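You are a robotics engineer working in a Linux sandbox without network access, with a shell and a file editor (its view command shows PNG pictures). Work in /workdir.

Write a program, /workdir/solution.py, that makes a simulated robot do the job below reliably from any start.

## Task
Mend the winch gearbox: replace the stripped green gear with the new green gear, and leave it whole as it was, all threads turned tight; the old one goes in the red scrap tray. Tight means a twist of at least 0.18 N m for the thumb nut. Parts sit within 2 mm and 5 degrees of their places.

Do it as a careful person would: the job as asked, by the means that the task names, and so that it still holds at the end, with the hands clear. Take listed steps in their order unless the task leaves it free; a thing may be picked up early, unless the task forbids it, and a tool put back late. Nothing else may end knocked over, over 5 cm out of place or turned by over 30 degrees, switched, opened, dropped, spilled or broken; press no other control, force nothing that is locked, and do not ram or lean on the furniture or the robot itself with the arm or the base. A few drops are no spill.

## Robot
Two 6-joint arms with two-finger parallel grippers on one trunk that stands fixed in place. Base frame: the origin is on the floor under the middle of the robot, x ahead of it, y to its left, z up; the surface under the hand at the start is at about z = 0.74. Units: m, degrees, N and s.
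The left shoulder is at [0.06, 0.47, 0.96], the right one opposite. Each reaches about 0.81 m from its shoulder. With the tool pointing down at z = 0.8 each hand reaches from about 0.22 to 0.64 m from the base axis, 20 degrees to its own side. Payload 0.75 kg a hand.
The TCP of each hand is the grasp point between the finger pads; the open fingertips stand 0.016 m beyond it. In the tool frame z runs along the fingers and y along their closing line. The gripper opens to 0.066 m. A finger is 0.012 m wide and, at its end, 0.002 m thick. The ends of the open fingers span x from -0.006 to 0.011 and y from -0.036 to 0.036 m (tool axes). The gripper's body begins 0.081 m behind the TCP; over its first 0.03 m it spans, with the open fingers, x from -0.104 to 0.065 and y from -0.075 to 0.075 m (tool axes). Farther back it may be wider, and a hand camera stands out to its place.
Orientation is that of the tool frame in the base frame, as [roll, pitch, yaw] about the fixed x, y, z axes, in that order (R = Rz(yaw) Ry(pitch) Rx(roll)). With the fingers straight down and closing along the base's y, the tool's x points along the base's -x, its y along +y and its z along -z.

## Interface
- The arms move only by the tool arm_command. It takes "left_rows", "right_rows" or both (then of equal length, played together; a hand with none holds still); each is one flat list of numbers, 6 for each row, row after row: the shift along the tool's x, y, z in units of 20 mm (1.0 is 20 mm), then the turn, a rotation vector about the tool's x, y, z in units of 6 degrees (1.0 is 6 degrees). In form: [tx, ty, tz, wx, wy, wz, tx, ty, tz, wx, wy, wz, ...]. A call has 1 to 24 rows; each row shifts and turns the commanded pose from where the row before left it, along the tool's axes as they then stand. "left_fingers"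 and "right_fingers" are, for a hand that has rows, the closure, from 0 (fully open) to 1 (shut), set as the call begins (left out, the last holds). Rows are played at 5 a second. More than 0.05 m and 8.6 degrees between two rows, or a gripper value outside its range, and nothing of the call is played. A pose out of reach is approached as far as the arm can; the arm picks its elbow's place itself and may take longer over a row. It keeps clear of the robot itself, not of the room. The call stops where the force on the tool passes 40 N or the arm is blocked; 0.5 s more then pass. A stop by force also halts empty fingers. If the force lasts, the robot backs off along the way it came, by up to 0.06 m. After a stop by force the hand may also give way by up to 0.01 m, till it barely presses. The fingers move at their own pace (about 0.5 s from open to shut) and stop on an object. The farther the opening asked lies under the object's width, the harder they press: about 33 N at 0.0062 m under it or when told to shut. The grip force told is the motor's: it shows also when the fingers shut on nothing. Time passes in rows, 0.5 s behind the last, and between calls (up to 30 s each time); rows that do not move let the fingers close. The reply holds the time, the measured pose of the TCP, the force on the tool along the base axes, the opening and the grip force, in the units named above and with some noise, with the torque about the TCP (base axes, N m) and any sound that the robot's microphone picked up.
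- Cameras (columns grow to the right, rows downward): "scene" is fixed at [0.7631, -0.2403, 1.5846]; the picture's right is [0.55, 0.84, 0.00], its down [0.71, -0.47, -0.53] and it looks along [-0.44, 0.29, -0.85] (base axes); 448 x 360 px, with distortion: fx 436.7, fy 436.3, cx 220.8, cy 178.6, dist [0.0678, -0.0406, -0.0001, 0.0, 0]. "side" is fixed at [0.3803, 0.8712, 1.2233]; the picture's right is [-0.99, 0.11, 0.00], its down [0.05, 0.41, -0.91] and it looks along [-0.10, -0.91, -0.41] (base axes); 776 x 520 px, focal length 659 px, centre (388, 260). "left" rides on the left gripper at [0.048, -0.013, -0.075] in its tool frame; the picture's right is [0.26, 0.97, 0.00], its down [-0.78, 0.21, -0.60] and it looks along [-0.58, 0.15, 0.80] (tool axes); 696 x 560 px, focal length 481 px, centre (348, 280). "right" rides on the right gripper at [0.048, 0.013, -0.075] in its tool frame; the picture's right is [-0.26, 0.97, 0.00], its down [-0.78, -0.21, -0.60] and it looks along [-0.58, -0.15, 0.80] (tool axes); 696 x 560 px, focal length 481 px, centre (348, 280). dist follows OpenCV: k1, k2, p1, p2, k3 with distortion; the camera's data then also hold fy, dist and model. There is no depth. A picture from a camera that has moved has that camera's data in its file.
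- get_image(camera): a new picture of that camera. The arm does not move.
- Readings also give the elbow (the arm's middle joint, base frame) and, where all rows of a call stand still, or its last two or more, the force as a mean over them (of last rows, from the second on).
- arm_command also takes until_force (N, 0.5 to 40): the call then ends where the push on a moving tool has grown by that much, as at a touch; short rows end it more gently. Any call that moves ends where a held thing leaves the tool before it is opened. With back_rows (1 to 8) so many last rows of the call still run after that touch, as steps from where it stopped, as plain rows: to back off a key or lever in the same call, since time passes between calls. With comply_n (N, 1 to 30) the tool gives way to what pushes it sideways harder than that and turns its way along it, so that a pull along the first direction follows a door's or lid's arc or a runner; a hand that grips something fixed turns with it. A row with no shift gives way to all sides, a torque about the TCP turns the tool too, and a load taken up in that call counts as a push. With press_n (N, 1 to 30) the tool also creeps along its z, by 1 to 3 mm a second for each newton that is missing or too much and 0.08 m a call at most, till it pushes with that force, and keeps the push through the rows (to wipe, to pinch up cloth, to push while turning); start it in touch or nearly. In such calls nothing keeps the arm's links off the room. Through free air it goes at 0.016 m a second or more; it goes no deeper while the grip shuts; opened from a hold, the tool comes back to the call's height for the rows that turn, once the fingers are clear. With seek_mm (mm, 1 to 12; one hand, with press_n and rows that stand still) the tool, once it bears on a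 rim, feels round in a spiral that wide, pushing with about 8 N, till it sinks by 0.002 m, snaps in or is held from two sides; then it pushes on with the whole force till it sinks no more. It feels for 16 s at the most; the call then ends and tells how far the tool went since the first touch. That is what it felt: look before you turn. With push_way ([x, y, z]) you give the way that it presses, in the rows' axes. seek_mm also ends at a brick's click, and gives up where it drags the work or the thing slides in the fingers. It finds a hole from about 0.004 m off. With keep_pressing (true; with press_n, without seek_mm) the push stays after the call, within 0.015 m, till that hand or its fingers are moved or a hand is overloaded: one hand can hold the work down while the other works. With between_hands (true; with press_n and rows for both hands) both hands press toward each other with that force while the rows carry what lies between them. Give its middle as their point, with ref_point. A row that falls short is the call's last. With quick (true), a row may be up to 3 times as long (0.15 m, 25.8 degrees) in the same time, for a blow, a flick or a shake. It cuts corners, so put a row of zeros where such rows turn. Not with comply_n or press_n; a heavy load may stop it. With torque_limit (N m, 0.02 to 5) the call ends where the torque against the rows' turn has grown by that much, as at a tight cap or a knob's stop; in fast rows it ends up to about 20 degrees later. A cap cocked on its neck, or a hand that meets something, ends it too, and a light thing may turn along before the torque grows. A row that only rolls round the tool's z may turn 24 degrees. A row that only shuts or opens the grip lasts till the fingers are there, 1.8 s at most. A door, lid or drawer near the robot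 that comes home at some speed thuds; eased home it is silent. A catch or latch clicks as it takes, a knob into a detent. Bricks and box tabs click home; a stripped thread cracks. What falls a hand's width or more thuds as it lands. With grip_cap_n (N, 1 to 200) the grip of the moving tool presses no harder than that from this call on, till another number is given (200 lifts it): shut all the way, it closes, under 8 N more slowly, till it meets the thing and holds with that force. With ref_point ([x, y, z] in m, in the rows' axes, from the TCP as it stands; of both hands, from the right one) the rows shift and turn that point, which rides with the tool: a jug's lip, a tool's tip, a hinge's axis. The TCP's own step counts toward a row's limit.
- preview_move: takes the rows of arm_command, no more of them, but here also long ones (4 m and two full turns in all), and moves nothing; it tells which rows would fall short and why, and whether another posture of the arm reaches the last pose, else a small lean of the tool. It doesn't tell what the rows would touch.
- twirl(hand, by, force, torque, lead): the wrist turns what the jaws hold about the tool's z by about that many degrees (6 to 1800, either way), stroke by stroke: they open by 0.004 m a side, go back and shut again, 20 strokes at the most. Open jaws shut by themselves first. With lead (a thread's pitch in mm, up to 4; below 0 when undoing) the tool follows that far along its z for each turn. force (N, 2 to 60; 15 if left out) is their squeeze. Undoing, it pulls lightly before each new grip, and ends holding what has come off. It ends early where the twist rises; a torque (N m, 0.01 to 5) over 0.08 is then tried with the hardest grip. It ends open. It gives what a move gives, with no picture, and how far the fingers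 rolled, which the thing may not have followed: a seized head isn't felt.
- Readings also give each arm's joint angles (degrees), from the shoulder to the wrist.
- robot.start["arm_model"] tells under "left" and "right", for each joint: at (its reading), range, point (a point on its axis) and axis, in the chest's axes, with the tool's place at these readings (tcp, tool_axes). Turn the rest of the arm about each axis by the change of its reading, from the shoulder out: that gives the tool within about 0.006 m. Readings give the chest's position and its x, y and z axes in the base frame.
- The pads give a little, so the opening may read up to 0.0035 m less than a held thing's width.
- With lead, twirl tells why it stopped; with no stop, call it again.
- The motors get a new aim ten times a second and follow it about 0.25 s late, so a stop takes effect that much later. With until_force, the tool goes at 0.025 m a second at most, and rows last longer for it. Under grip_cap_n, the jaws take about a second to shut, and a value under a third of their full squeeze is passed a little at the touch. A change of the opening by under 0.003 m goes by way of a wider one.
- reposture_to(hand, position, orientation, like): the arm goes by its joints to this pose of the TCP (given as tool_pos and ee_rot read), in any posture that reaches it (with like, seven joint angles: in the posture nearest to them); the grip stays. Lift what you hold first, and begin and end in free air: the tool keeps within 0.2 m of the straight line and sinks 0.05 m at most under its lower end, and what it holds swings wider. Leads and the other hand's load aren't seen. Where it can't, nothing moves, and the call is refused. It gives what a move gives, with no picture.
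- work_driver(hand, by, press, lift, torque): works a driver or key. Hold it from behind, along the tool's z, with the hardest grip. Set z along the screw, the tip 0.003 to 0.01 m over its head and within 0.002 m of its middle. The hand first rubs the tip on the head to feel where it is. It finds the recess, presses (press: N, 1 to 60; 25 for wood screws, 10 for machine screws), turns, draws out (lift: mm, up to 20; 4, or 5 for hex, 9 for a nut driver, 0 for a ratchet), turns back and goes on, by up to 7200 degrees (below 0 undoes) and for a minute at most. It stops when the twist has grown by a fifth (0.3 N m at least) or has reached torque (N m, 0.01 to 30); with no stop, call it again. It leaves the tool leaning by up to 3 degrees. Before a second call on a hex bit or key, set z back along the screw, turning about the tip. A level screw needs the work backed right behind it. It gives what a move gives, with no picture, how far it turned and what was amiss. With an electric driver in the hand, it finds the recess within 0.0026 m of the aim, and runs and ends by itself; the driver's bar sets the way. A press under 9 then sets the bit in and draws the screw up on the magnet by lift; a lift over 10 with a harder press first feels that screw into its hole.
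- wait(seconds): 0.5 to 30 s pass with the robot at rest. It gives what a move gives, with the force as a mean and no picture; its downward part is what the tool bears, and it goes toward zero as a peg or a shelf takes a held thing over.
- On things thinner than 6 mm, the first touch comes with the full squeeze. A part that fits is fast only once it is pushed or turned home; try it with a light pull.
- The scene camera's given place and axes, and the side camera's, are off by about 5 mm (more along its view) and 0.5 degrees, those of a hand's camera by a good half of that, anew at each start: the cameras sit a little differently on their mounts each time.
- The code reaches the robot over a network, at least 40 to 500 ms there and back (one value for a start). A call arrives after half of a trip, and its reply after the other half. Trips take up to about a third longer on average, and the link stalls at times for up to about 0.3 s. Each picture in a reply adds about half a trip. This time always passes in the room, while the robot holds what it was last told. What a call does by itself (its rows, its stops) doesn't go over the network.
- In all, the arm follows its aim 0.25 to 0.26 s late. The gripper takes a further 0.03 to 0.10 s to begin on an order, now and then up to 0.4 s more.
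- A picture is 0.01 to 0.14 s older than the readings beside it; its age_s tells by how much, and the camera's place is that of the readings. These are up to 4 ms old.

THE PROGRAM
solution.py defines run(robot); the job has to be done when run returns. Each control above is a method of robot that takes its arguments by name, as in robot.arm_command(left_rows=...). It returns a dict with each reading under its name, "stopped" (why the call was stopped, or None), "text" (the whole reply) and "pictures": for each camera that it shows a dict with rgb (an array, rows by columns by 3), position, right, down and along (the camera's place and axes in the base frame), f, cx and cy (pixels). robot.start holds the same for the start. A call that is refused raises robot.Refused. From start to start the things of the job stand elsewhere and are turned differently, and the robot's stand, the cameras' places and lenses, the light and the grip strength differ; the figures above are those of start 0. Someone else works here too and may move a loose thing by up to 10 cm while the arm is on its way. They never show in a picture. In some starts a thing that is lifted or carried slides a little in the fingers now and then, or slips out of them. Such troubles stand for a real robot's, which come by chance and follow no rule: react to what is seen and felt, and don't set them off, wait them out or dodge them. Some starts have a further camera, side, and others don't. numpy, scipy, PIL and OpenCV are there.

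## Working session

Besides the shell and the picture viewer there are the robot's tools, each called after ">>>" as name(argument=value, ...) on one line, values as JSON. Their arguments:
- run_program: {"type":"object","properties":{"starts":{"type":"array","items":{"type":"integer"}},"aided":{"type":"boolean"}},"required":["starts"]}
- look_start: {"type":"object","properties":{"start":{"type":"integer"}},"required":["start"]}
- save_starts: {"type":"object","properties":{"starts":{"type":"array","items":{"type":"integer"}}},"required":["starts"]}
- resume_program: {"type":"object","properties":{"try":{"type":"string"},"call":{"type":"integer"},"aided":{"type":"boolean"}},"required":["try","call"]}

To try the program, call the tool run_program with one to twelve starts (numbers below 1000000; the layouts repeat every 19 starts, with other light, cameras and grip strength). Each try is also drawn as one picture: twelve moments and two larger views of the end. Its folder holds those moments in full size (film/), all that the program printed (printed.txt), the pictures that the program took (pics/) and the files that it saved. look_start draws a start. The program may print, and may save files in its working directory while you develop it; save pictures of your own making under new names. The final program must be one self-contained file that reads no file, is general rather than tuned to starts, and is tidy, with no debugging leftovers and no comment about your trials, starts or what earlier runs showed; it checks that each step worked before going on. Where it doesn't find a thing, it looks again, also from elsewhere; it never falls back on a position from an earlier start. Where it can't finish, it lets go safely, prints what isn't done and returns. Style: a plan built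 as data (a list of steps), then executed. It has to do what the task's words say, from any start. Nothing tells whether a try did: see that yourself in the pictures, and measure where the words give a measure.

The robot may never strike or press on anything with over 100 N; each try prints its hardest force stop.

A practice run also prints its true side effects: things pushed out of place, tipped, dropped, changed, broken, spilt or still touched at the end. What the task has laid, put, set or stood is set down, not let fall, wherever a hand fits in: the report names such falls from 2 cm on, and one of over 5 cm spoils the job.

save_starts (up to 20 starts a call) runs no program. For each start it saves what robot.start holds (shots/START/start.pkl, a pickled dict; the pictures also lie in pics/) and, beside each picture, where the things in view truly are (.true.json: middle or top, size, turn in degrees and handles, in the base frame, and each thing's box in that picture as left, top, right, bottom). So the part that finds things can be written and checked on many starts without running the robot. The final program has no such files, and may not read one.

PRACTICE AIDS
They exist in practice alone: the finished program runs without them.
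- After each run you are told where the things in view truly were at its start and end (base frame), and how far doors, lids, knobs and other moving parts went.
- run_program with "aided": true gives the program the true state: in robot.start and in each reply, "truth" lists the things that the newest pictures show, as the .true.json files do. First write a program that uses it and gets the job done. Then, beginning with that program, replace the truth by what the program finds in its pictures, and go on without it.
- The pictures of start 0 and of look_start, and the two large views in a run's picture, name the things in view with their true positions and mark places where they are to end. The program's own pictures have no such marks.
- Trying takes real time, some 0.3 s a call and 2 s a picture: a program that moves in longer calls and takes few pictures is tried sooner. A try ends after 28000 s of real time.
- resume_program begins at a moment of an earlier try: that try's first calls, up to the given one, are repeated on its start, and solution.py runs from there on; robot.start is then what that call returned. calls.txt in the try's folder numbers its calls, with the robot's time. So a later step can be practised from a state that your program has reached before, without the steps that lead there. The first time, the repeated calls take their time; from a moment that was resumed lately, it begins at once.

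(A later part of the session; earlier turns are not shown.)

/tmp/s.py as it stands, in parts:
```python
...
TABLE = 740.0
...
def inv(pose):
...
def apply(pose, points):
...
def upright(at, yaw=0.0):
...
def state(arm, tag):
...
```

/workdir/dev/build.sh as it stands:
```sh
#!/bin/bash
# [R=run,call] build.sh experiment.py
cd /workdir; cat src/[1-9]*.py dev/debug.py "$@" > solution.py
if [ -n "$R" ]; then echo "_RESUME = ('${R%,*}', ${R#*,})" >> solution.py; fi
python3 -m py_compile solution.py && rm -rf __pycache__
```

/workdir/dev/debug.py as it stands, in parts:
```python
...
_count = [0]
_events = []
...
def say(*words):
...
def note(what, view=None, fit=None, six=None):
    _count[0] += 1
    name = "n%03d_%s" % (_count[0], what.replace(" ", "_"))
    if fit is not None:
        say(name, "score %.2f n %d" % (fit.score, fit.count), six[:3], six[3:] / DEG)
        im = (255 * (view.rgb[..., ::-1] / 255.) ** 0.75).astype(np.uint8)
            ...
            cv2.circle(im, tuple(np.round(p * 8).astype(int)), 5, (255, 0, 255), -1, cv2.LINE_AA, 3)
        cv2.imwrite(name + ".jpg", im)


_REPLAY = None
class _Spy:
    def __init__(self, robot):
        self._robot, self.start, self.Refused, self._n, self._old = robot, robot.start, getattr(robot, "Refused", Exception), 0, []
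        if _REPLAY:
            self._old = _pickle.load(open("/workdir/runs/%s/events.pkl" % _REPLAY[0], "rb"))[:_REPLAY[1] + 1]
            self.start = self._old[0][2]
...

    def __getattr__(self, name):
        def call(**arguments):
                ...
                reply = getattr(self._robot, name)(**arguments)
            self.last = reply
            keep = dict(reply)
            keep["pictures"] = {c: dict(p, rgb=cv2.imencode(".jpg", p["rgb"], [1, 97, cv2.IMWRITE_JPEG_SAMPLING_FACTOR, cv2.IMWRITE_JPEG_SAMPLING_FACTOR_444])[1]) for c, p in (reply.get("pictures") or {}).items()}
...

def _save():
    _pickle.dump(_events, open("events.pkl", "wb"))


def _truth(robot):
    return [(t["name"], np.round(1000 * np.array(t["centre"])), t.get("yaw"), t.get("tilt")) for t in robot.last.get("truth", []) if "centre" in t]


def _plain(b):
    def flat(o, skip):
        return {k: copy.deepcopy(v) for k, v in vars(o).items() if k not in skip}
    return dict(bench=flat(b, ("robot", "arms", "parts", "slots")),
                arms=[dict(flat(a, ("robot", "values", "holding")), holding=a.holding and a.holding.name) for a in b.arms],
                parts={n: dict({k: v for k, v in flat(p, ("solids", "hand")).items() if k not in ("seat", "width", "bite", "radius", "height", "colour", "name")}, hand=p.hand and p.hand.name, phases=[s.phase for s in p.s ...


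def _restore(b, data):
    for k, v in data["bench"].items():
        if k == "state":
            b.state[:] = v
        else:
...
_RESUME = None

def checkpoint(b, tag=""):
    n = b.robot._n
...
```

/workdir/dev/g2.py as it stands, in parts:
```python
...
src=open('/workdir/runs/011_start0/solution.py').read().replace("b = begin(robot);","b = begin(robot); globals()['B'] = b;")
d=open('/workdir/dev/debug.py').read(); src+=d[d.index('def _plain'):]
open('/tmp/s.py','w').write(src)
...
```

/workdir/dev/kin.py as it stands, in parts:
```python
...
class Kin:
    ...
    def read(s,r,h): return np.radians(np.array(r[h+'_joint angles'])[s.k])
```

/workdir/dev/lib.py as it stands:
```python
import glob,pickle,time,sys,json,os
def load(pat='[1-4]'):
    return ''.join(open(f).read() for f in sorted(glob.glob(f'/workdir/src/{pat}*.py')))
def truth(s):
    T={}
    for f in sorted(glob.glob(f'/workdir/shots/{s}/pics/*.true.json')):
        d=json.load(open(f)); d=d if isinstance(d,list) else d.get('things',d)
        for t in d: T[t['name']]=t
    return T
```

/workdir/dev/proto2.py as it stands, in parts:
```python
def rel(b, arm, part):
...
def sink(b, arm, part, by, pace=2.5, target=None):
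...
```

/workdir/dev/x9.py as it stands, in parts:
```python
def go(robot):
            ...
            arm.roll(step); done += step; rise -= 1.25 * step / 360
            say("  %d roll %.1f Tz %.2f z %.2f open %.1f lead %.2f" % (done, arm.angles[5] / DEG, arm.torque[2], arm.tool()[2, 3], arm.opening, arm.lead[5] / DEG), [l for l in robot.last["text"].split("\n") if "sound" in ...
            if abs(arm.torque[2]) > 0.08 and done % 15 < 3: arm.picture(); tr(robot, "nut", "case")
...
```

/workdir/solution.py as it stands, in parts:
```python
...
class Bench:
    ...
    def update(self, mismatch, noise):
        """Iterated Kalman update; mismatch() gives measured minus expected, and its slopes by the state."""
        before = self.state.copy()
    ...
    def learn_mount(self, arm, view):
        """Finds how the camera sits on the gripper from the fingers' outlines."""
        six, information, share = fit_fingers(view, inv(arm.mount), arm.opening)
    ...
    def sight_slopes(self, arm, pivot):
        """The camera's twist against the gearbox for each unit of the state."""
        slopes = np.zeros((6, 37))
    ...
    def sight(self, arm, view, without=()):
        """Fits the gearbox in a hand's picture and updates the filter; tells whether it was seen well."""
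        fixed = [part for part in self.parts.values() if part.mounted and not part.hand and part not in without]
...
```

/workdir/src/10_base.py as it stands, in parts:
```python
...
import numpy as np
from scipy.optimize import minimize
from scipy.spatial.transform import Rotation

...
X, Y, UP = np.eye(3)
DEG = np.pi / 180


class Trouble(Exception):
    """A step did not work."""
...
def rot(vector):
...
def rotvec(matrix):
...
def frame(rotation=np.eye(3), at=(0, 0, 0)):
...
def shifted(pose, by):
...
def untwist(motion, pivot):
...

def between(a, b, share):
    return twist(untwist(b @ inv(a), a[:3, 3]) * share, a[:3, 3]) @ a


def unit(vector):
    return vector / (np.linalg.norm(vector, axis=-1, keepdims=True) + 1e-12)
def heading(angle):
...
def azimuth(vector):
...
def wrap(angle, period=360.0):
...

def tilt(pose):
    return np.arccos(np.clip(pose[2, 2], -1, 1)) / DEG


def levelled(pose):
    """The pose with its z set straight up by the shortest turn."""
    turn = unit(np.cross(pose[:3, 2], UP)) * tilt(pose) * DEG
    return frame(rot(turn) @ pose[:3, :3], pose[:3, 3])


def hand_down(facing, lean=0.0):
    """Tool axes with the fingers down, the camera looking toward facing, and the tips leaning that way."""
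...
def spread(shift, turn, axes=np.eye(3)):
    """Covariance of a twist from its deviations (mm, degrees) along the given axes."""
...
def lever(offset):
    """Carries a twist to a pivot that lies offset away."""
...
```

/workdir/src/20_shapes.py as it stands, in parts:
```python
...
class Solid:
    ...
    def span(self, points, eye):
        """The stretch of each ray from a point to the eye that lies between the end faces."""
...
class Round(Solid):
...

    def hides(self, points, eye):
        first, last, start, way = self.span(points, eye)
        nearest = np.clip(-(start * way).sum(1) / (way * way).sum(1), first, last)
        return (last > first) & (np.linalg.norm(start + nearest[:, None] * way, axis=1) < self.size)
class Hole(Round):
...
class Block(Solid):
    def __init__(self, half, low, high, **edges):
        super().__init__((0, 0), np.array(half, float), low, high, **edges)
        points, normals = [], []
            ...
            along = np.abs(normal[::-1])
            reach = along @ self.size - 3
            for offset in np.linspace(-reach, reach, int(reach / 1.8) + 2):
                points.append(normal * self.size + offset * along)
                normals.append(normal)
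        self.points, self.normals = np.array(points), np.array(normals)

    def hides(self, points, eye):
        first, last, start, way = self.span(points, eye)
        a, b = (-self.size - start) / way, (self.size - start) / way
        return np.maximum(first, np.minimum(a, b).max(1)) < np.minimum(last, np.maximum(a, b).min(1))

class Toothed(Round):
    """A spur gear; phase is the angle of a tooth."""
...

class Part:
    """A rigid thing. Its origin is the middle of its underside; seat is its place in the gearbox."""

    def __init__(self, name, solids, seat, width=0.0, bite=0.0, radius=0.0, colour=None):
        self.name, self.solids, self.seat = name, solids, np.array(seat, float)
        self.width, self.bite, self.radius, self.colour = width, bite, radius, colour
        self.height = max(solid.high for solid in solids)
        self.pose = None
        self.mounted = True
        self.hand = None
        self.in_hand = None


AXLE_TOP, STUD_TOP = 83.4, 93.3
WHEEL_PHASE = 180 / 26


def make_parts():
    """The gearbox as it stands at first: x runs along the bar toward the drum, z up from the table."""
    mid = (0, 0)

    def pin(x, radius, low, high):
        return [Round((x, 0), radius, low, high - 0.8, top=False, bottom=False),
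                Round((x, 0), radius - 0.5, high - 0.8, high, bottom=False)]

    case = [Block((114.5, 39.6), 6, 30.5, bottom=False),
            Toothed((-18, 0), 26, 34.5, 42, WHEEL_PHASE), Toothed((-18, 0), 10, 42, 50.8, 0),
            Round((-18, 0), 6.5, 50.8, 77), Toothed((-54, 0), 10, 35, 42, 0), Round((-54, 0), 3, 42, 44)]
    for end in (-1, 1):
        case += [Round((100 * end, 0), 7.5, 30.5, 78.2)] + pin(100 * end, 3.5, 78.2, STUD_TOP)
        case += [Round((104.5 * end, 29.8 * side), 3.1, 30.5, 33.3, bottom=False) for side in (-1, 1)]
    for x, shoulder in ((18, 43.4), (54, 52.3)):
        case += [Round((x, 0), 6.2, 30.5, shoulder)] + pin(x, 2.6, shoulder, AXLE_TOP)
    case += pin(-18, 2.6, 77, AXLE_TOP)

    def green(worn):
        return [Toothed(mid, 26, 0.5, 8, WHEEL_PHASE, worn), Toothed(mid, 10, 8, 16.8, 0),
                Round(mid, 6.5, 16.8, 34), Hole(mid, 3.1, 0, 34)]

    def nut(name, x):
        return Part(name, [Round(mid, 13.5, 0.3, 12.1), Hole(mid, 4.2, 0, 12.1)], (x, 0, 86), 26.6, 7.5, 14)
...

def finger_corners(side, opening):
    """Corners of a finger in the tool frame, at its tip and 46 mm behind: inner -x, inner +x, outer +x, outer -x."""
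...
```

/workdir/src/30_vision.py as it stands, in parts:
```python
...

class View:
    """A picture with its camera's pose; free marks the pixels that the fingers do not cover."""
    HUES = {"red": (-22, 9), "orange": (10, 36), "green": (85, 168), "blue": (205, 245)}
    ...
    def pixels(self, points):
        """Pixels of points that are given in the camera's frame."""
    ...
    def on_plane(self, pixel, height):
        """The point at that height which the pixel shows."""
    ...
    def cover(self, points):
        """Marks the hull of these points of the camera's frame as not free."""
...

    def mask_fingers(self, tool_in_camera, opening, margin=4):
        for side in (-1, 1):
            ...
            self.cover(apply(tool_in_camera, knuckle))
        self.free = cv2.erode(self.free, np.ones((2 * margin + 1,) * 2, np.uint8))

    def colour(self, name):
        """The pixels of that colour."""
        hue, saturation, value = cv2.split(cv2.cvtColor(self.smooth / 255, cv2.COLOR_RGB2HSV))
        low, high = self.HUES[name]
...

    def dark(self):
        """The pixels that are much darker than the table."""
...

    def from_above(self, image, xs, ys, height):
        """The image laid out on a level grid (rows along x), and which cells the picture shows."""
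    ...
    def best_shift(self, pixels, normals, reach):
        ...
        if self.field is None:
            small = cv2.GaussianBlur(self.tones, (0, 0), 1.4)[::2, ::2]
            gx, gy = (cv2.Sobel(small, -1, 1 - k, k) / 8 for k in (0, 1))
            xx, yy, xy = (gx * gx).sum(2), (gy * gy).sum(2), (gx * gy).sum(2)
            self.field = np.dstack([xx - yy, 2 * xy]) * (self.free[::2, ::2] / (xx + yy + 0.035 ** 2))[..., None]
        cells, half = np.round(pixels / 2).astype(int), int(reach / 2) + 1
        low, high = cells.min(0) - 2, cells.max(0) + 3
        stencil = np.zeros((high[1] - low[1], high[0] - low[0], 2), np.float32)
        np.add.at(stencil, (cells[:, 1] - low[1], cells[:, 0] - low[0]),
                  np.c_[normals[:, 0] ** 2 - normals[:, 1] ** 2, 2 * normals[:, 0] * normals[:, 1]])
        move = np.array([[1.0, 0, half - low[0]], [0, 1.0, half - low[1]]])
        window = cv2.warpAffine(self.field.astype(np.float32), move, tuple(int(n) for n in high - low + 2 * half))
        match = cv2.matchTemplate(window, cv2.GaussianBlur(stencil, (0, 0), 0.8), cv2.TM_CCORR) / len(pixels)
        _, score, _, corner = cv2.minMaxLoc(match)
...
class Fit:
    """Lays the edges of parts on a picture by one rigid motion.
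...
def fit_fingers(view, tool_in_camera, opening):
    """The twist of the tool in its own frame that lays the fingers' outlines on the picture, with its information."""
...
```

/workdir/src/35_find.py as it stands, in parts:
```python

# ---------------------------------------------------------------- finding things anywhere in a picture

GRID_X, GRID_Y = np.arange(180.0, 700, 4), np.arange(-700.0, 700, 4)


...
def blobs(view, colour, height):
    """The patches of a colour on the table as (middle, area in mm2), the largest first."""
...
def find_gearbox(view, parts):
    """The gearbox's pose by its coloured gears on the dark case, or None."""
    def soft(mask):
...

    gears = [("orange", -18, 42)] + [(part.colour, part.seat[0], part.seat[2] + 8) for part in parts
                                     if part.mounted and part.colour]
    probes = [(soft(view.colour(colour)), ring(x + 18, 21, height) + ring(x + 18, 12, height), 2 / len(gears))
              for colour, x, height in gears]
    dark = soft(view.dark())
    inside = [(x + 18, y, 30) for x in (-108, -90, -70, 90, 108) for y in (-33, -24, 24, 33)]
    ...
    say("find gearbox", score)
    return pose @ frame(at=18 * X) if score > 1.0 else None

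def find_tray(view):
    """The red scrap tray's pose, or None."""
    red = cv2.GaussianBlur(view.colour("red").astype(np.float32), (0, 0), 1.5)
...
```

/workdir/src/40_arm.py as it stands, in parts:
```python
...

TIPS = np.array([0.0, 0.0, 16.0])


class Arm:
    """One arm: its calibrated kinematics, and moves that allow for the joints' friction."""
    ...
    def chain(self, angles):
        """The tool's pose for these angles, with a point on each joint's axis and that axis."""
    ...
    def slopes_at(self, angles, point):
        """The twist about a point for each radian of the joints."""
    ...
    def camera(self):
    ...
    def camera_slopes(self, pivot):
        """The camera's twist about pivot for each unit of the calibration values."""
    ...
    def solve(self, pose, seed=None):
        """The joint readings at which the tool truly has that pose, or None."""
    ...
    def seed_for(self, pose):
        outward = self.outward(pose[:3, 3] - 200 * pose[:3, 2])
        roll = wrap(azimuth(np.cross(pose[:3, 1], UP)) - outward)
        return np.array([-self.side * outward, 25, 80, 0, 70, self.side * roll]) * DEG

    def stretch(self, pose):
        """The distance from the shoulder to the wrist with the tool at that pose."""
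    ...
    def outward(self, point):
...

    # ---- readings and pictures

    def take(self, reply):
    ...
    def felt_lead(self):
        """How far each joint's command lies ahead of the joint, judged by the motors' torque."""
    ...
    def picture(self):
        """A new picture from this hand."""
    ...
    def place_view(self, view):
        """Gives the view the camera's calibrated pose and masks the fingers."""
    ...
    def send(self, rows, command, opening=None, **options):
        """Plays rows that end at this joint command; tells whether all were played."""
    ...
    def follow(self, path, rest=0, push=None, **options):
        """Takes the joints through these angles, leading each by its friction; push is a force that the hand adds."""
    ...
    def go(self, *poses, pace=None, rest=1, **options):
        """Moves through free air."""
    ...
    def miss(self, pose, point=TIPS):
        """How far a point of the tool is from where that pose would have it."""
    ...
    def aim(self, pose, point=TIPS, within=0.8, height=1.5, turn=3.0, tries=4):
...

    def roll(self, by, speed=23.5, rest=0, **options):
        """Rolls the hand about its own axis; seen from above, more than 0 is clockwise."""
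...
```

View /workdir/dev/m.png

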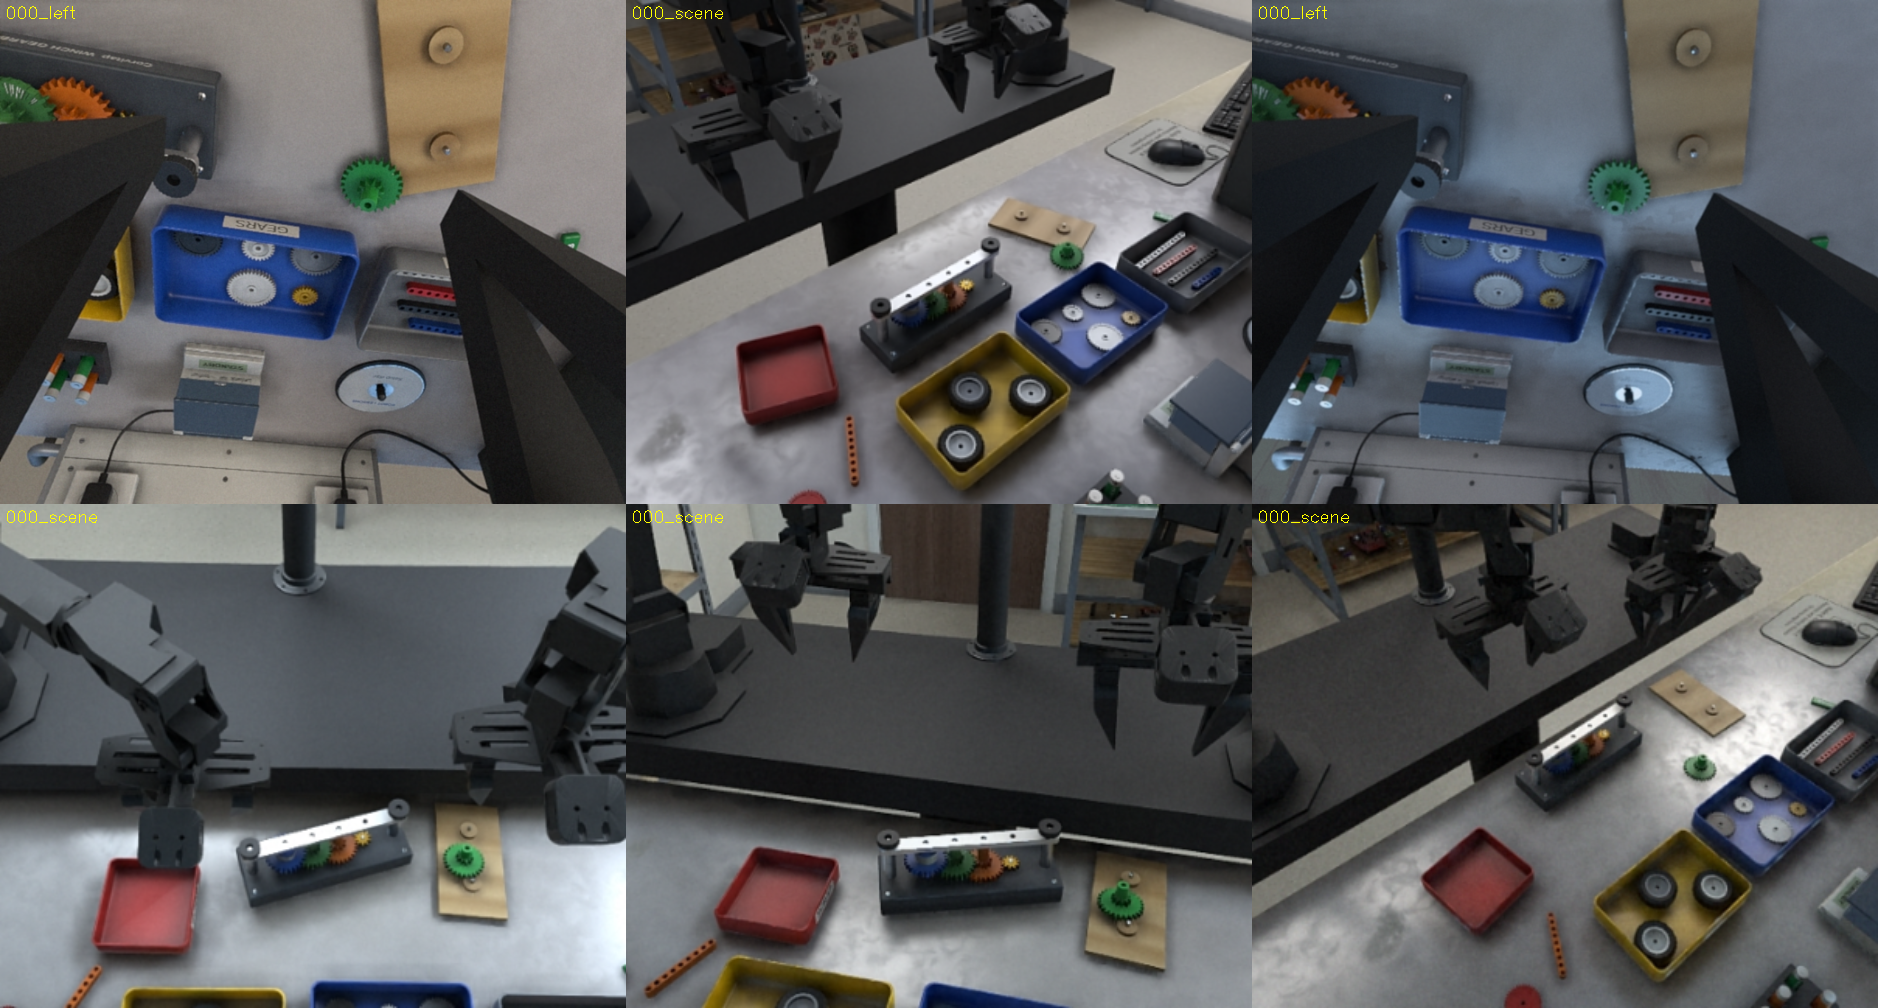

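```bash
cd /workdir && cat > dev/r5.py <<'E'
import sys; sys.path.insert(0,'/workdir/dev')
from lib import *
exec(load())
np.set_printoptions(precision=1, suppress=True, linewidth=220)
k=448/626
def ray(s,px):
    v=View(pickle.load(open(f'/workdir/shots/{s}/start.pkl','rb'))['pictures']['scene'])
    return [v.on_plane(np.array(px)*k,z)[0] for z in (820,840,860,880,900)]
print(np.array(ray(14,(350,769-504))),np.array(ray(33,(940-626,769-504))), np.array(ray(26,(1420-1252,718-504))))
print(np.array(ray(14,(350,797-504))),np.array(ray(33,(930-626,816-504))), np.array(ray(26,(1420-1252,778-504))))
E
OMP_NUM_THREADS=1 python3 dev/r5.py
```

```text
[171.9 185.  198.2 211.4 224.6] [132.3 157.2 182.  206.9 231.7] [ 69.   89.6 110.2 130.8 151.4]
[217.1 229.1 241.1 253.1 265.1] [231.4 252.9 274.4 295.9 317.4] [188.  205.  222.  238.9 255.9]
```

```bash
cd /workdir && cat > dev/r5.py <<'E'
import sys; sys.path.insert(0,'/workdir/dev')
from lib import *
exec(load())
ims=[]
for s in (14,33,3,0,9,7):
    v=View(pickle.load(open(f'/workdir/shots/{s}/start.pkl','rb'))['pictures']['scene'])
    im=cv2.resize((255*(v.rgb[...,::-1]/255)**0.6).astype(np.uint8),None,fx=1.5,fy=1.5,interpolation=cv2.INTER_CUBIC)
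    for (x,z),c in (((float(sys.argv[1]),float(sys.argv[2])),(0,0,255)),((float(sys.argv[1]),float(sys.argv[3])),(0,255,0))):
        for y in range(-700,701,40):
            p=v.pixels(apply(inv(v.pose),np.array([(x,y,z)])))[0]
            cv2.circle(im,tuple(np.round((p+0.5)*1.5).astype(int)),1,c,-1)
    ims.append(im)
cv2.imwrite('/workdir/dev/m.png',np.vstack([np.hstack(ims[i:i+3]) for i in range(0,len(ims),3)]))
E
OMP_NUM_THREADS=1 python3 dev/r5.py 215 886 816
```

```text
(no output)
```

View /workdir/dev/m.png

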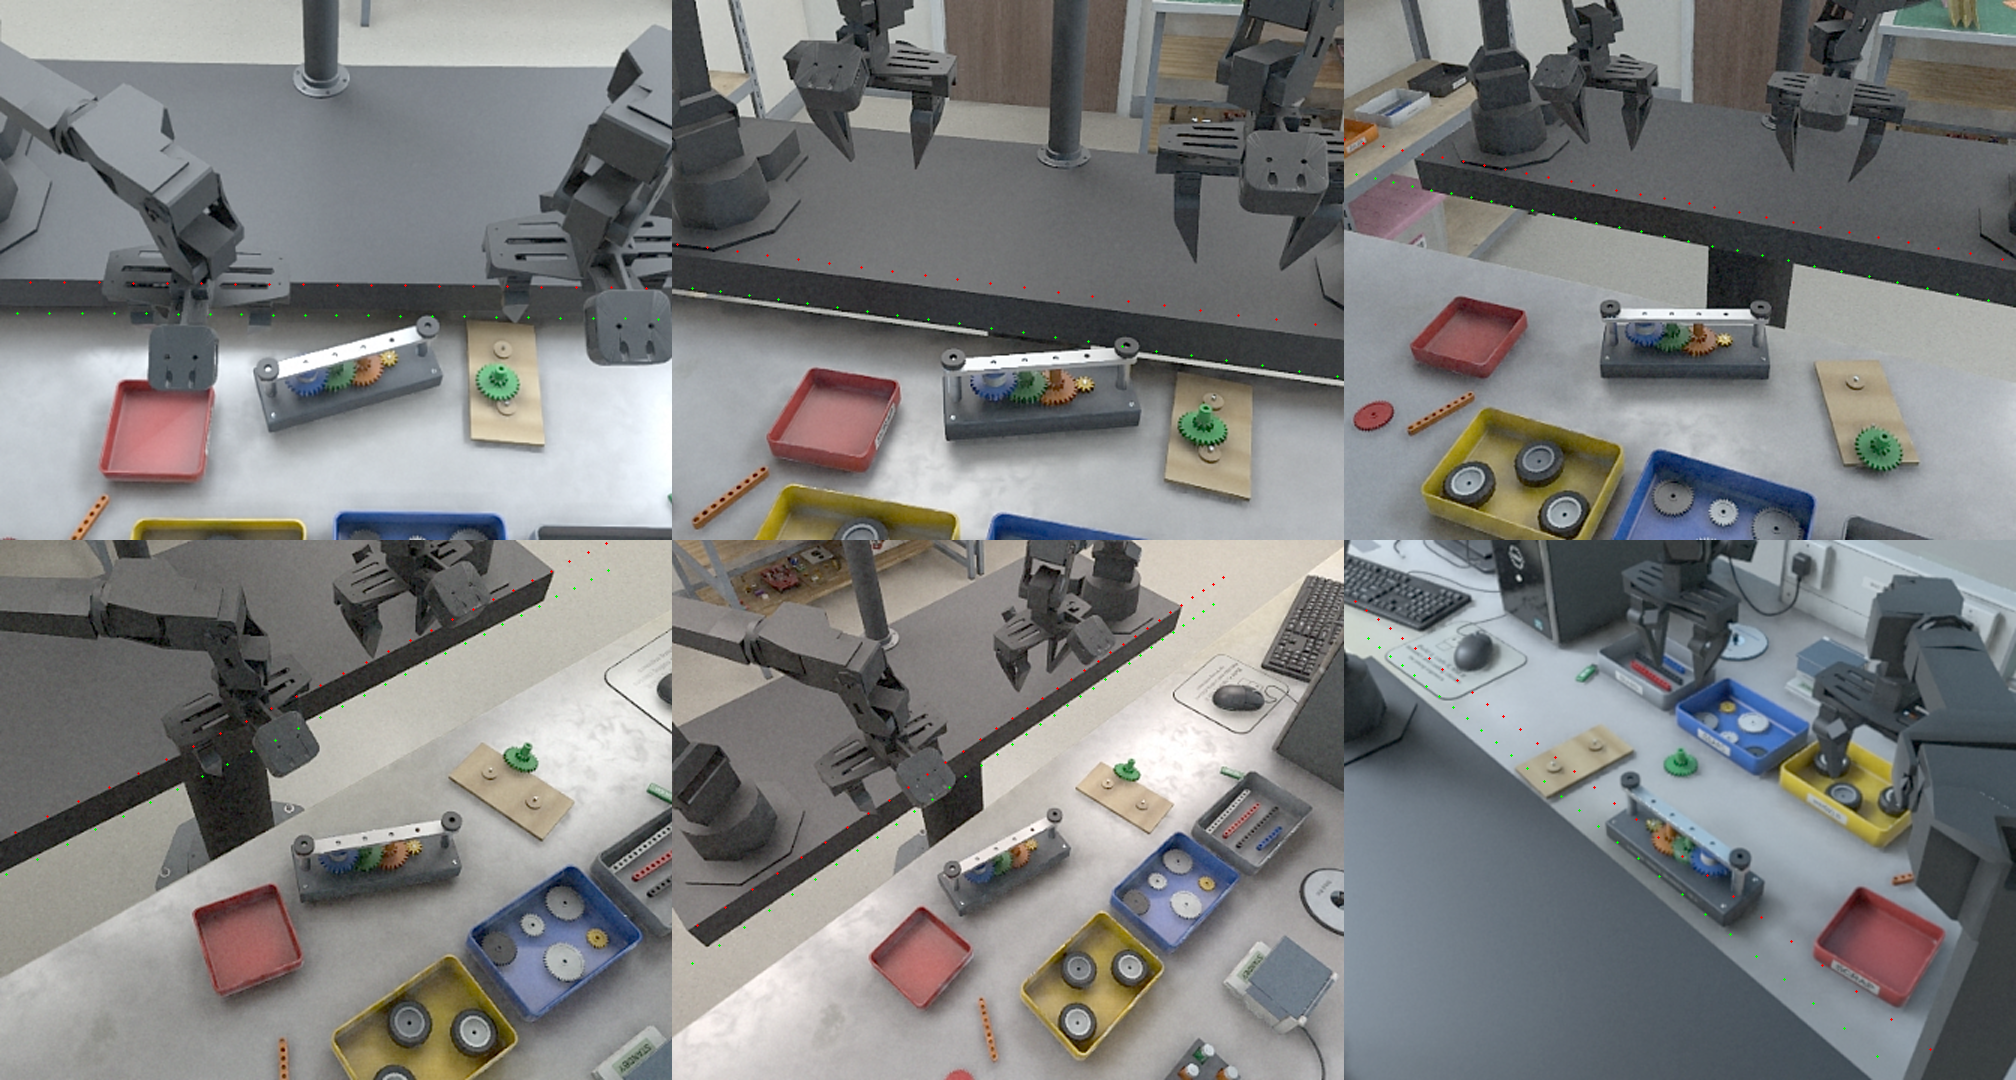

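```bash
cd /workdir && OMP_NUM_THREADS=1 python3 dev/r5.py 175 840 785
```

```text
(no output)
```

View /workdir/dev/m.png

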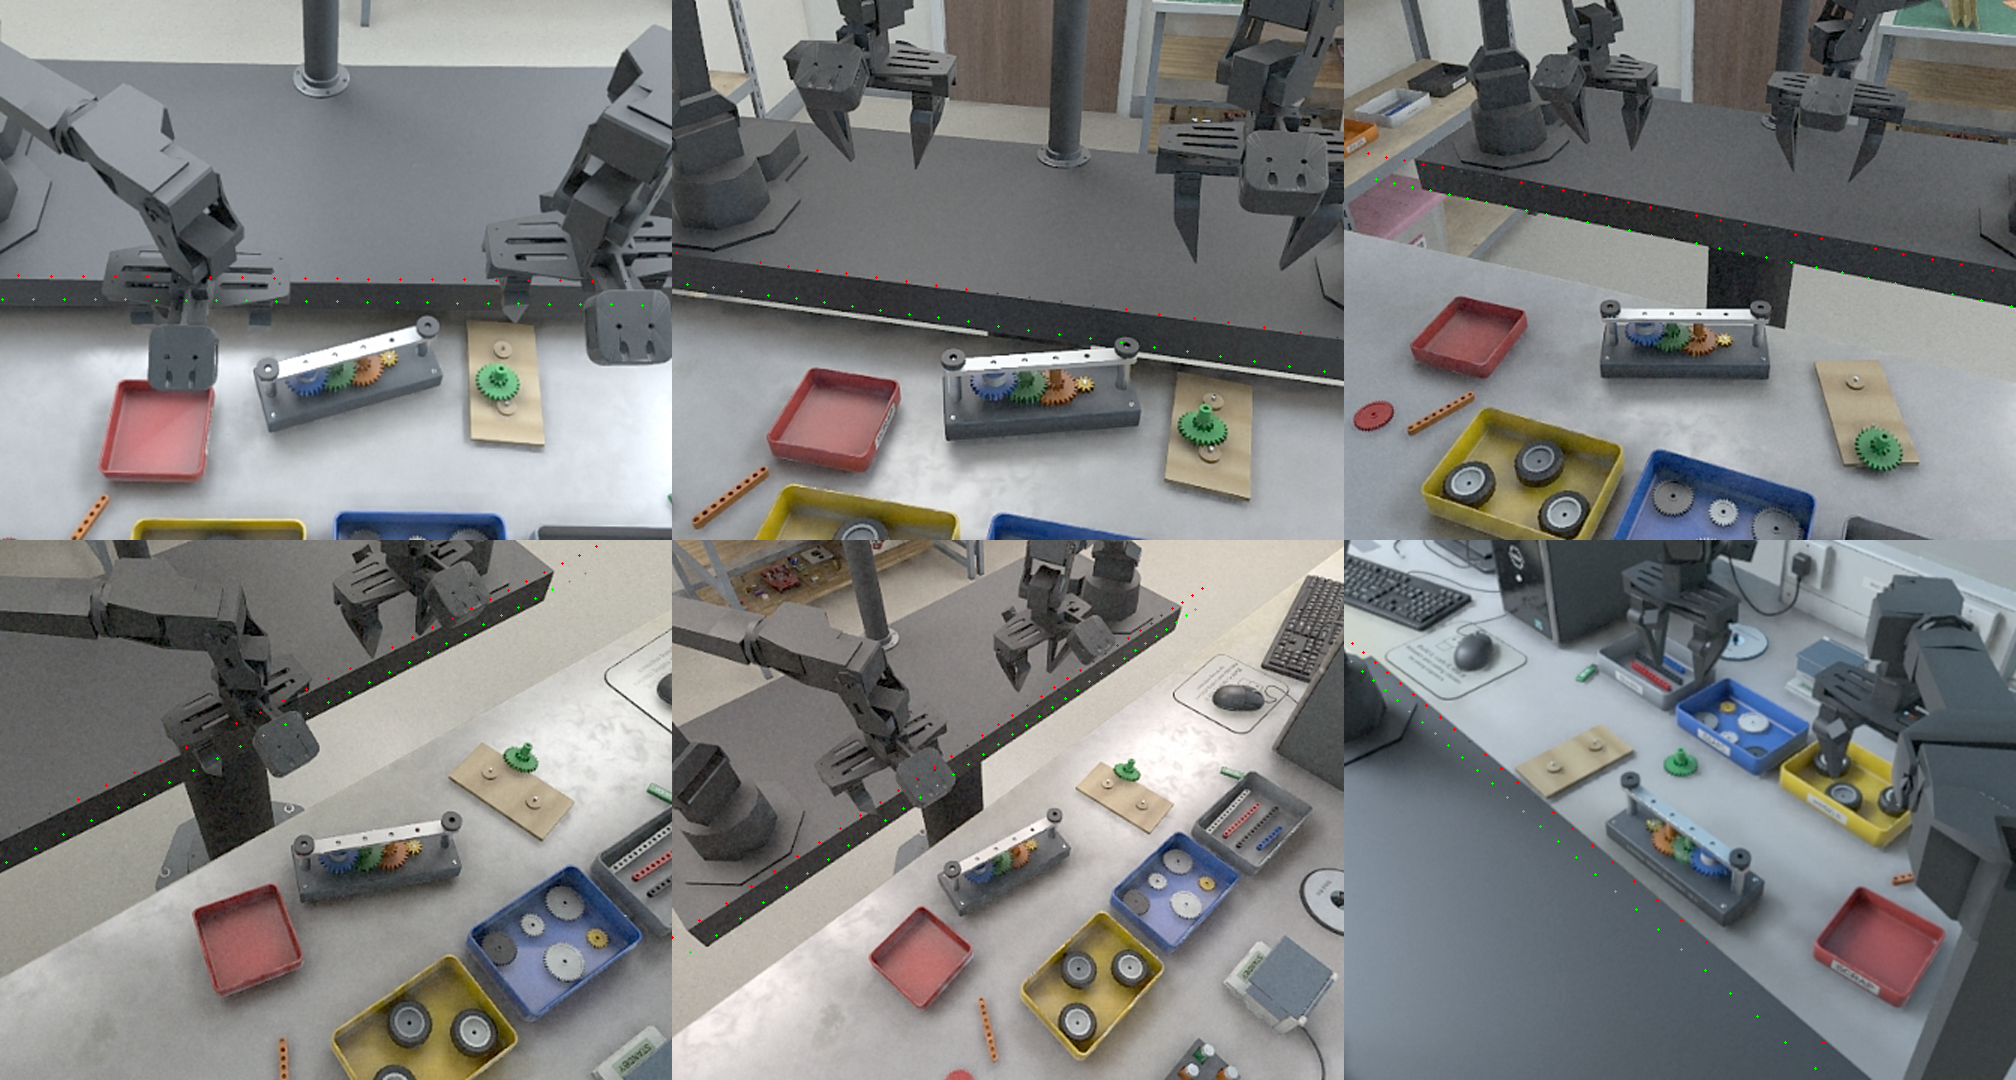

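```bash
cd /workdir && grep -E "^  [0-9]+ roll" runs/020_start0/log.txt | awk '{print $1,$5}' | tr '\n' ';'; echo; cat > dev/r6.py <<'E'
import sys; sys.path.insert(0,'/workdir/dev')
from lib import *
exec(load())
np.set_printoptions(precision=0, suppress=True, linewidth=250)
import warnings; warnings.simplefilter('ignore')
for s in [k+j for k in range(19) for j in (0,19)]:
    st=pickle.load(open(f'/workdir/shots/{s}/start.pkl','rb')); T=truth(s)
    v=View(st['pictures']['scene'])
    xs=np.arange(400.0,150,-4)
    laid,seen=v.from_above(v.tones,xs,np.arange(-500.0,500,4),TABLE)
    laid[~seen]=np.nan
    step=np.linalg.norm(np.nanmedian(laid[2:]-laid[:-2],1),axis=1)
    c=T['gearbox case']; box=upright(1000*np.array(c['centre']),c['yaw']); near=apply(box,[(x,y,0) for x in(-115,115) for y in (-40,40)])[:,0].min()
    pk=[(int(x),round(float(100*a),1)) for x,a,b,d in zip(xs[2:],step[1:],step,step[2:]) if a>=b and a>d and a>0.012]
    print(s,int(near),pk)
E
OMP_NUM_THREADS=1 python3 dev/r6.py
```

```text
20 0.09;23 0.07;43 0.07;63 0.09;66 0.04;86 0.03;106 0.05;126 0.02;146 0.03;166 0.03;186 0.02;206 0.06;226 0.05;246 0.09;249 0.04;269 0.05;289 0.05;309 0.05;329 0.17;20 0.35;23 0.36;26 0.44;29 0.41;32 0.47;35 0.49;38 0.52;41 0.49;44 0.44;47 0.35;50 0.33;53 0.31;56 0.40;59 0.46;62 0.53;65 0.39;68 0.46;71 0.40;74 0.31;77 0.23;80 0.37;83 0.42;86 0.48;89 0.45;92 0.39;95 0.38;98 0.31;
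0 355 [(388, 1.9), (368, 1.7), (348, 1.2), (304, 15.2)]
19 355 [(384, 1.7), (368, 1.5), (300, 22.4)]
1 415 [(264, 11.2)]
20 415 [(372, 2.4), (272, 1.9), (248, 4.8)]
2 232 [(340, 2.7), (284, 1.8), (220, 6.7), (196, 23.5)]
21 232 [(392, 1.7), (384, 2.0), (336, 2.1), (320, 2.1), (308, 2.2), (296, 1.2), (216, 14.0), (200, 32.9), (160, 119.0)]
3 337 [(372, 1.6), (360, 1.3), (348, 1.3), (340, 1.3), (284, 6.7)]
22 337 [(380, 1.7), (372, 1.6), (292, 18.3)]
4 425 [(304, 11.5)]
23 425 [(316, 15.0), (304, 2.2), (280, 1.5), (268, 1.4), (172, 54.5), (164, 46.9)]
5 230 [(372, 1.5), (356, 1.3), (324, 1.3), (272, 3.5), (220, 9.0), (192, 25.8)]
24 230 [(224, 11.9), (204, 31.8), (160, 96.3)]
6 316 [(388, 4.2), (356, 2.4), (292, 1.6), (232, 3.8)]
25 316 [(364, 1.4), (312, 2.0), (300, 1.5), (244, 44.7), (232, 45.1), (172, 1.7)]
7 245 [(272, 1.9), (232, 63.2), (180, 1.2), (168, 1.5)]
26 245 [(344, 3.1), (316, 3.9), (280, 2.5), (268, 1.9), (236, 3.3), (204, 6.8), (188, 16.4), (180, 16.6)]
8 250 [(296, 1.7), (284, 2.2), (224, 9.5), (208, 31.6), (160, 110.1)]
27 250 [(228, 12.2), (200, 28.8)]
9 317 [(360, 2.9), (344, 1.4), (288, 1.6), (260, 7.1)]
28 317 [(384, 1.3), (360, 1.4), (352, 2.1), (324, 6.9), (272, 5.0), (252, 10.9)]
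10 410 [(296, 1.2), (280, 2.3), (272, 2.3), (252, 4.8)]
29 410 [(280, 1.9), (256, 3.2)]
11 336 [(328, 1.4), (296, 4.9)]
30 336 [(388, 1.8), (312, 44.8), (224, 1.4), (208, 1.4), (200, 1.8), (192, 1.6), (168, 59.8)]
12 351 [(392, 1.4), (372, 1.2), (332, 1.9), (324, 2.2), (256, 3.9)]
31 351 [(328, 1.4), (264, 4.3), (160, 92.4)]
13 262 [(388, 1.3), (236, 13.1), (224, 11.5), (200, 33.3)]
32 262 [(376, 2.3), (356, 2.9), (336, 2.1), (296, 2.1), (284, 1.2), (260, 3.6), (240, 3.4), (200, 16.9), (172, 96.0)]
14 198 [(336, 2.5), (312, 1.5), (304, 3.1), (280, 1.3), (236, 8.0), (224, 9.6), (204, 13.2), (184, 19.7)]
33 198 [(348, 1.5), (328, 2.5), (300, 3.0), (292, 3.0), (240, 6.0), (228, 7.7), (200, 10.7), (188, 11.5), (172, 14.8)]
15 294 [(324, 1.3), (312, 1.4), (252, 4.6)]
34 294 [(324, 1.3), (256, 6.3), (232, 1.4)]
16 271 [(340, 1.4), (332, 1.4), (252, 18.5)]
35 271 [(256, 14.7)]
17 270 [(272, 1.6), (248, 3.0)]
36 270 [(392, 1.2), (288, 2.0), (260, 3.2)]
18 385 [(384, 2.5), (360, 2.2), (344, 3.1), (324, 1.6), (276, 2.1), (256, 5.0)]
37 385 [(372, 1.3), (288, 1.9), (260, 9.6)]
```

```bash
cd /workdir && cp -r src dev/src_v1 && python3 - <<'E'
import re
def sub(path, old, new, count=1):
    s=open(path).read(); assert old in s, (path, old); open(path,'w').write(s.replace(old,new,count))
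p='src/20_shapes.py'
sub(p,'''    def hides(self, points, eye):
        first, last, start, way = self.span(points, eye)
        nearest =''','''    def gap(self, points):
        return np.linalg.norm(points[:, :2] - self.centre, axis=1) - self.size

    def hides(self, points, eye):
        first, last, start, way = self.span(points, eye)
        nearest =''')
sub(p,'''    def __init__(self, half, low, high, **edges):
        super().__init__((0, 0), np.array(half, float), low, high, **edges)''','''    def __init__(self, centre, half, low, high, **edges):
        super().__init__(centre, np.array(half, float), low, high, **edges)''')
sub(p,'''            reach = along @ self.size - 3
''','''            reach = max(along @ self.size - 3, 0)
''')
sub(p,'''points.append(normal * self.size + offset * along)''','''points.append(self.centre + normal * self.size + offset * along)''')
sub(p,'''        self.points, self.normals = np.array(points), np.array(normals)

''','''        self.points, self.normals = np.array(points), np.array(normals)

    def gap(self, points):
        return (np.abs(points[:, :2] - self.centre) - self.size).max(1)

''')
s=open(p).read()
a=s.index('class Part:'); b=s.index('def finger_corners')
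s=s[:a]+'''class Part:
    """A rigid thing whose origin is the middle of its underside.

    seat is its place in the gearbox and post the height of the axle or stud that it goes on. The fingers take it
    where it is width wide, bite deep. place is its pose in the hand, in the gearbox or else in the room.
    """

    def __init__(self, name, solids, seat=None, post=0.0, width=0.0, bite=0.0, colour=None):
        self.name, self.solids, self.post, self.width, self.bite, self.colour = name, solids, post, width, bite, colour
        self.corners = np.vstack([solid.corners() for solid in solids])
        self.height = self.corners[:, 2].max()
        self.length, self.radius = self.corners[:, :2].max(0)
        self.round = self.length < 2 * self.radius
        self.toothed = any(solid.teeth for solid in solids)
        self.yaws = range(0, 360, 15 if self.round else 180)
        self.seat = self.place = None if seat is None else frame(at=seat)
        self.mounted, self.hand = seat is not None, None

    def grip(self, yaw, lean):
        """The tool's pose in the part's frame."""
        rotation, sine = hand_down(yaw, lean), np.sin(lean * DEG)
        return frame(rotation, UP * (self.height - self.bite + 3 * sine) - rotation @ (TIPS + 8 * sine * X))

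    def gap(self, points):
        """How far points of the part's frame stay above or beside it."""
        return np.min([np.maximum(s.gap(points), points[:, 2] - s.high) for s in self.solids if not s.hollow], 0)


def make_parts():
    """The gearbox as it stands at first, and what is round it; x runs along the bar toward the drum."""
    mid, axle_top, stud_top, mesh = (0, 0), 83.4, 93.3, 180 / 26

    def pin(x, radius, low, high):
        return [Round((x, 0), radius, low, high - 0.8, top=False, bottom=False),
                Round((x, 0), radius - 0.5, high - 0.8, high, bottom=False)]

    def green(name, worn):
        solids = [Toothed(mid, 26, 0.5, 8, mesh, worn), Toothed(mid, 10, 8, 16.8, 0),
                  Round(mid, 6.5, 16.8, 34), Hole(mid, 3.1, 0, 34)]
        return Part(name, solids, (18, 0, 43), axle_top, 13, 12, "green")

    def nut(name, x):
        solids = [Round(mid, 13.5, 0.3, 12.1), Hole(mid, 4.2, 0, 12.1)]
        return Part(name, solids, (x, 0, 86), stud_top, 27, 7.5, "black")

    case = [Block(mid, (114.5, 39.6), 6, 30.5, bottom=False),
            Toothed((-18, 0), 26, 34.5, 42, mesh), Toothed((-18, 0), 10, 42, 50.8, 0),
            Round((-18, 0), 6.5, 50.8, 77), Toothed((-54, 0), 10, 35, 42, 0), Round((-54, 0), 3, 42, 44)]
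    for end in (-1, 1):
        case += [Round((100 * end, 0), 7.5, 30.5, 78.2)] + pin(100 * end, 3.5, 78.2, stud_top)
        case += [Round((104.5 * end, 29.8 * side), 3.1, 30.5, 33.3, bottom=False) for side in (-1, 1)]
    for x, shoulder in ((18, 43.4), (54, 52.3)):
        case += [Round((x, 0), 6.2, 30.5, shoulder)] + pin(x, 2.6, shoulder, axle_top)
    case += pin(-18, 2.6, 77, axle_top)
    drum = [Toothed(mid, 26, 0.5, 8, mesh), Round(mid, 13.9, 8, 23, top=False),
            Round(mid, 15, 23, 25), Hole(mid, 3.1, 0, 25)]
    bar = [Block(mid, (112, 10.05), 0.3, 8)] + [Hole((x, 0), 3.3, 0, 8) for x in (-54, -18, 18, 54)]
    bar += [Hole((x, 0), 3.95, 0, 8) for x in (-100, 100)]
    walls = [Block(58 * way, 60 - 58 * np.abs(way), 0, 30) for way in np.vstack([np.eye(2), -np.eye(2)])]
    parts = {part.name: part for part in (
        Part("case", case, (0, 0, 0)), nut("drum-end nut", 100), nut("motor-end nut", -100),
        Part("bridge bar", bar, (0, 0, 78), stud_top, 20, 6.5),
        Part("drum gear", drum, (54, 0, 52), axle_top, 28, 11, "blue"),
        green("stripped gear", (-150, -45)), green("new gear", (0, 0)),
        Part("scrap tray", walls), Part("robot's stand", [Block(mid, (182, 570), 0, 102)]))}
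    parts["new gear"].mounted, parts["new gear"].place = False, None
    parts["robot's stand"].place = frame(at=UP * TABLE)
    return parts


'''+s[b:]+'''

def hand_points(opening):
    """Points on the fingers and under the gripper's body and camera, in the tool frame."""
    points = [(x, y, -81) for x in np.linspace(-104, 65, 8) for y in np.linspace(-75, 75, 7)]
    points += [(x, y, -62) for x in (30, 50, 70) for y in (-35, -12, 12, 35)]
    for side in (-1, 1):
        tip, root = finger_corners(side, opening)
        for share in np.linspace(0, 1.5, 7):
            corners = tip + share * (root - tip)
            points += [*corners, *(corners + np.roll(corners, 1, 0)) / 2]
    return np.array(points)
'''
open(p,'w').write(s)
sub('src/10_base.py','''DEG = np.pi / 180
''','''DEG = np.pi / 180
TIPS = np.array([0.0, 0.0, 16.0])       # the fingertips in the tool frame
''')
sub('src/10_base.py','''def between(a, b, share):
    return twist(untwist(b @ inv(a), a[:3, 3]) * share, a[:3, 3]) @ a


''','''def turned(pose, vector, pivot):
    """The pose turned about pivot by a rotation vector in degrees."""
    return twist(np.r_[0, 0, 0, vector * DEG], pivot) @ pose


''')
sub('src/10_base.py','''def tilt(pose):
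    return np.arccos(np.clip(pose[2, 2], -1, 1)) / DEG


def levelled(pose):
    """The pose with its z set straight up by the shortest turn."""
    turn = unit(np.cross(pose[:3, 2], UP)) * tilt(pose) * DEG
    return frame(rot(turn) @ pose[:3, :3], pose[:3, 3])
''','''def apart(a, b):
    """The level distance between two poses."""
    return np.linalg.norm((a - b)[:2, 3])


def tilt(pose, way=UP):
    return np.arccos(np.clip(pose[:3, 2] @ way, -1, 1)) / DEG


def levelled(pose):
    """The pose with its z set straight up by the shortest turn."""
    return turned(pose, unit(np.cross(pose[:3, 2], UP)) * tilt(pose), pose[:3, 3])
''')
p='src/30_vision.py'
sub(p,'''        """The pixels of that colour."""
''','''        """The pixels of that colour; black is what is much darker than the table."""
        if name == "black":
            grey = self.smooth.mean(2)
            laid, seen = self.from_above(grey, np.arange(300.0, 520, 8), np.arange(-600.0, 600, 8), TABLE)
            return (grey < 0.62 * np.percentile(laid[seen] if seen.any() else grey, 60)) & (self.free > 0)
''')
s=open(p).read(); a=s.index('    def dark(self):'); b=s.index('    def from_above'); open(p,'w').write(s[:a]+s[b:])
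sub(p,'''    def mask_fingers(self, tool_in_camera, opening, margin=4):''','''    def mask_fingers(self, tool_in_camera, opening):''')
sub(p,'''np.ones((2 * margin + 1,) * 2, np.uint8)''','''np.ones((9, 9), np.uint8)''')
s=open(p).read().rstrip()+'\n'; open(p,'w').write(s)
p='src/40_arm.py'
sub(p,'''TIPS = np.array([0.0, 0.0, 16.0])


''','')
sub(p,'''        roll = wrap(azimuth(np.cross(pose[:3, 1], UP)) - outward)
        return np.array([-self.side * outward, 25, 80, 0, 70, self.side * roll]) * DEG
''','''        return np.array([-self.side * outward, 25, 80, 0, 70, self.side * self.roll_at(pose)]) * DEG

    def roll_at(self, pose):
        """How far the hand faces to the left of straight out."""
        return wrap(azimuth(np.cross(pose[:3, 1], UP)) - self.outward(pose[:3, 3]))
''')
sub(p,'''    # ---- readings and pictures
''','''    def leaning(self, pose, point=TIPS):
        """The pose, leaning outward about a point of the tool as far as it must to be in reach."""
        pivot = apply(pose, point)
        for lean in range(46):
            leant = turned(pose, np.cross(heading(self.outward(pivot)), UP) * lean, pivot)
            if self.stretch(leant) < self.REACH:
                return leant
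        raise Trouble(f"{np.round(pivot)} is out of the {self.name} hand's reach")

    def down(self):
        """Straight down, in the axes of the rows."""
        lower = self.angles - np.linalg.solve(self.slopes_at(self.angles, self.tool()[:3, 3]), np.r_[UP, 0, 0, 0])
        return unit((inv(self.chain(self.angles)[0]) @ self.chain(lower)[0])[:3, 3])

    # ---- readings and pictures
''')
s=open(p).read(); a=s.index('    def roll(self, by')
s=s[:a]+'''    def sink(self, by):
        """Goes slowly down; where something is in the way, the soft joints press on it."""
        self.go(shifted(self.tool(), -UP * by), pace=2.5)

    def press(self, force, turns=(0, 0), point=TIPS, **options):
        """Presses straight down while turning to and fro about the vertical through a point of the tool."""
        down = self.down()
        rows = [float(value) for turn in turns for value in np.r_[0, 0, 0, down * turn / 6]]
        self.take(self.robot.arm_command(**{self.name + "_rows": rows}, press_n=force, push_way=down.tolist(),
                                         ref_point=(point / 1000).tolist(), **options))
        self.lead = self.felt_lead()

    def turn(self, by, pivot, rise=0.0):
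        """Turns the hand to the left about the vertical: by the wrist alone unless the hand leans."""
        start = self.tool()
        if tilt(start, -UP) < 12:
            count, axis = int(abs(by) / 23.5) + 1, -np.eye(6)[5] * by * DEG
            done = self.send([axis / count] * count, self.angles + self.lead + self.spin * axis)
        else:
            path = [self.angles]
            for share in np.linspace(0, 1, int(abs(by) / 6) + 3)[1:]:
                path.append(self.solve(shifted(turned(start, UP * by * share, pivot), UP * rise * share), path[-1]))
                if path[-1] is None:
                    raise Trouble(f"the {self.name} hand cannot swing that far")
            done = self.follow(path[1:])
        if not done:
            raise Trouble(f"the {self.name} hand was stopped: {self.stopped}")

    def fingers(self, opening):
        """Sets the opening and waits for the fingers."""
        self.send([np.zeros(6)], self.angles + self.lead, opening)
'''
open(p,'w').write(s)

p='src/35_find.py'
s=open(p).read()
s=s.replace('''

# ---------------------------------------------------------------- finding''','''
# ---------------------------------------------------------------- finding''',1)
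s=s.replace('''GRID_X, GRID_Y = np.arange(180.0, 700, 4), np.arange(-700.0, 700, 4)
''','''GRID_X, GRID_Y = np.arange(180.0, 700, 4), np.arange(-760.0, 760, 4)
GRID = np.stack(np.broadcast_arrays(GRID_X[:, None], GRID_Y[None], TABLE), -1)
''')
s=s.replace('''[(part.colour, part.seat[0], part.seat[2] + 8) for part in parts
                                     if part.mounted and part.colour]''','''[(part.colour, part.seat[0, 3], part.seat[2, 3] + 8) for part in parts
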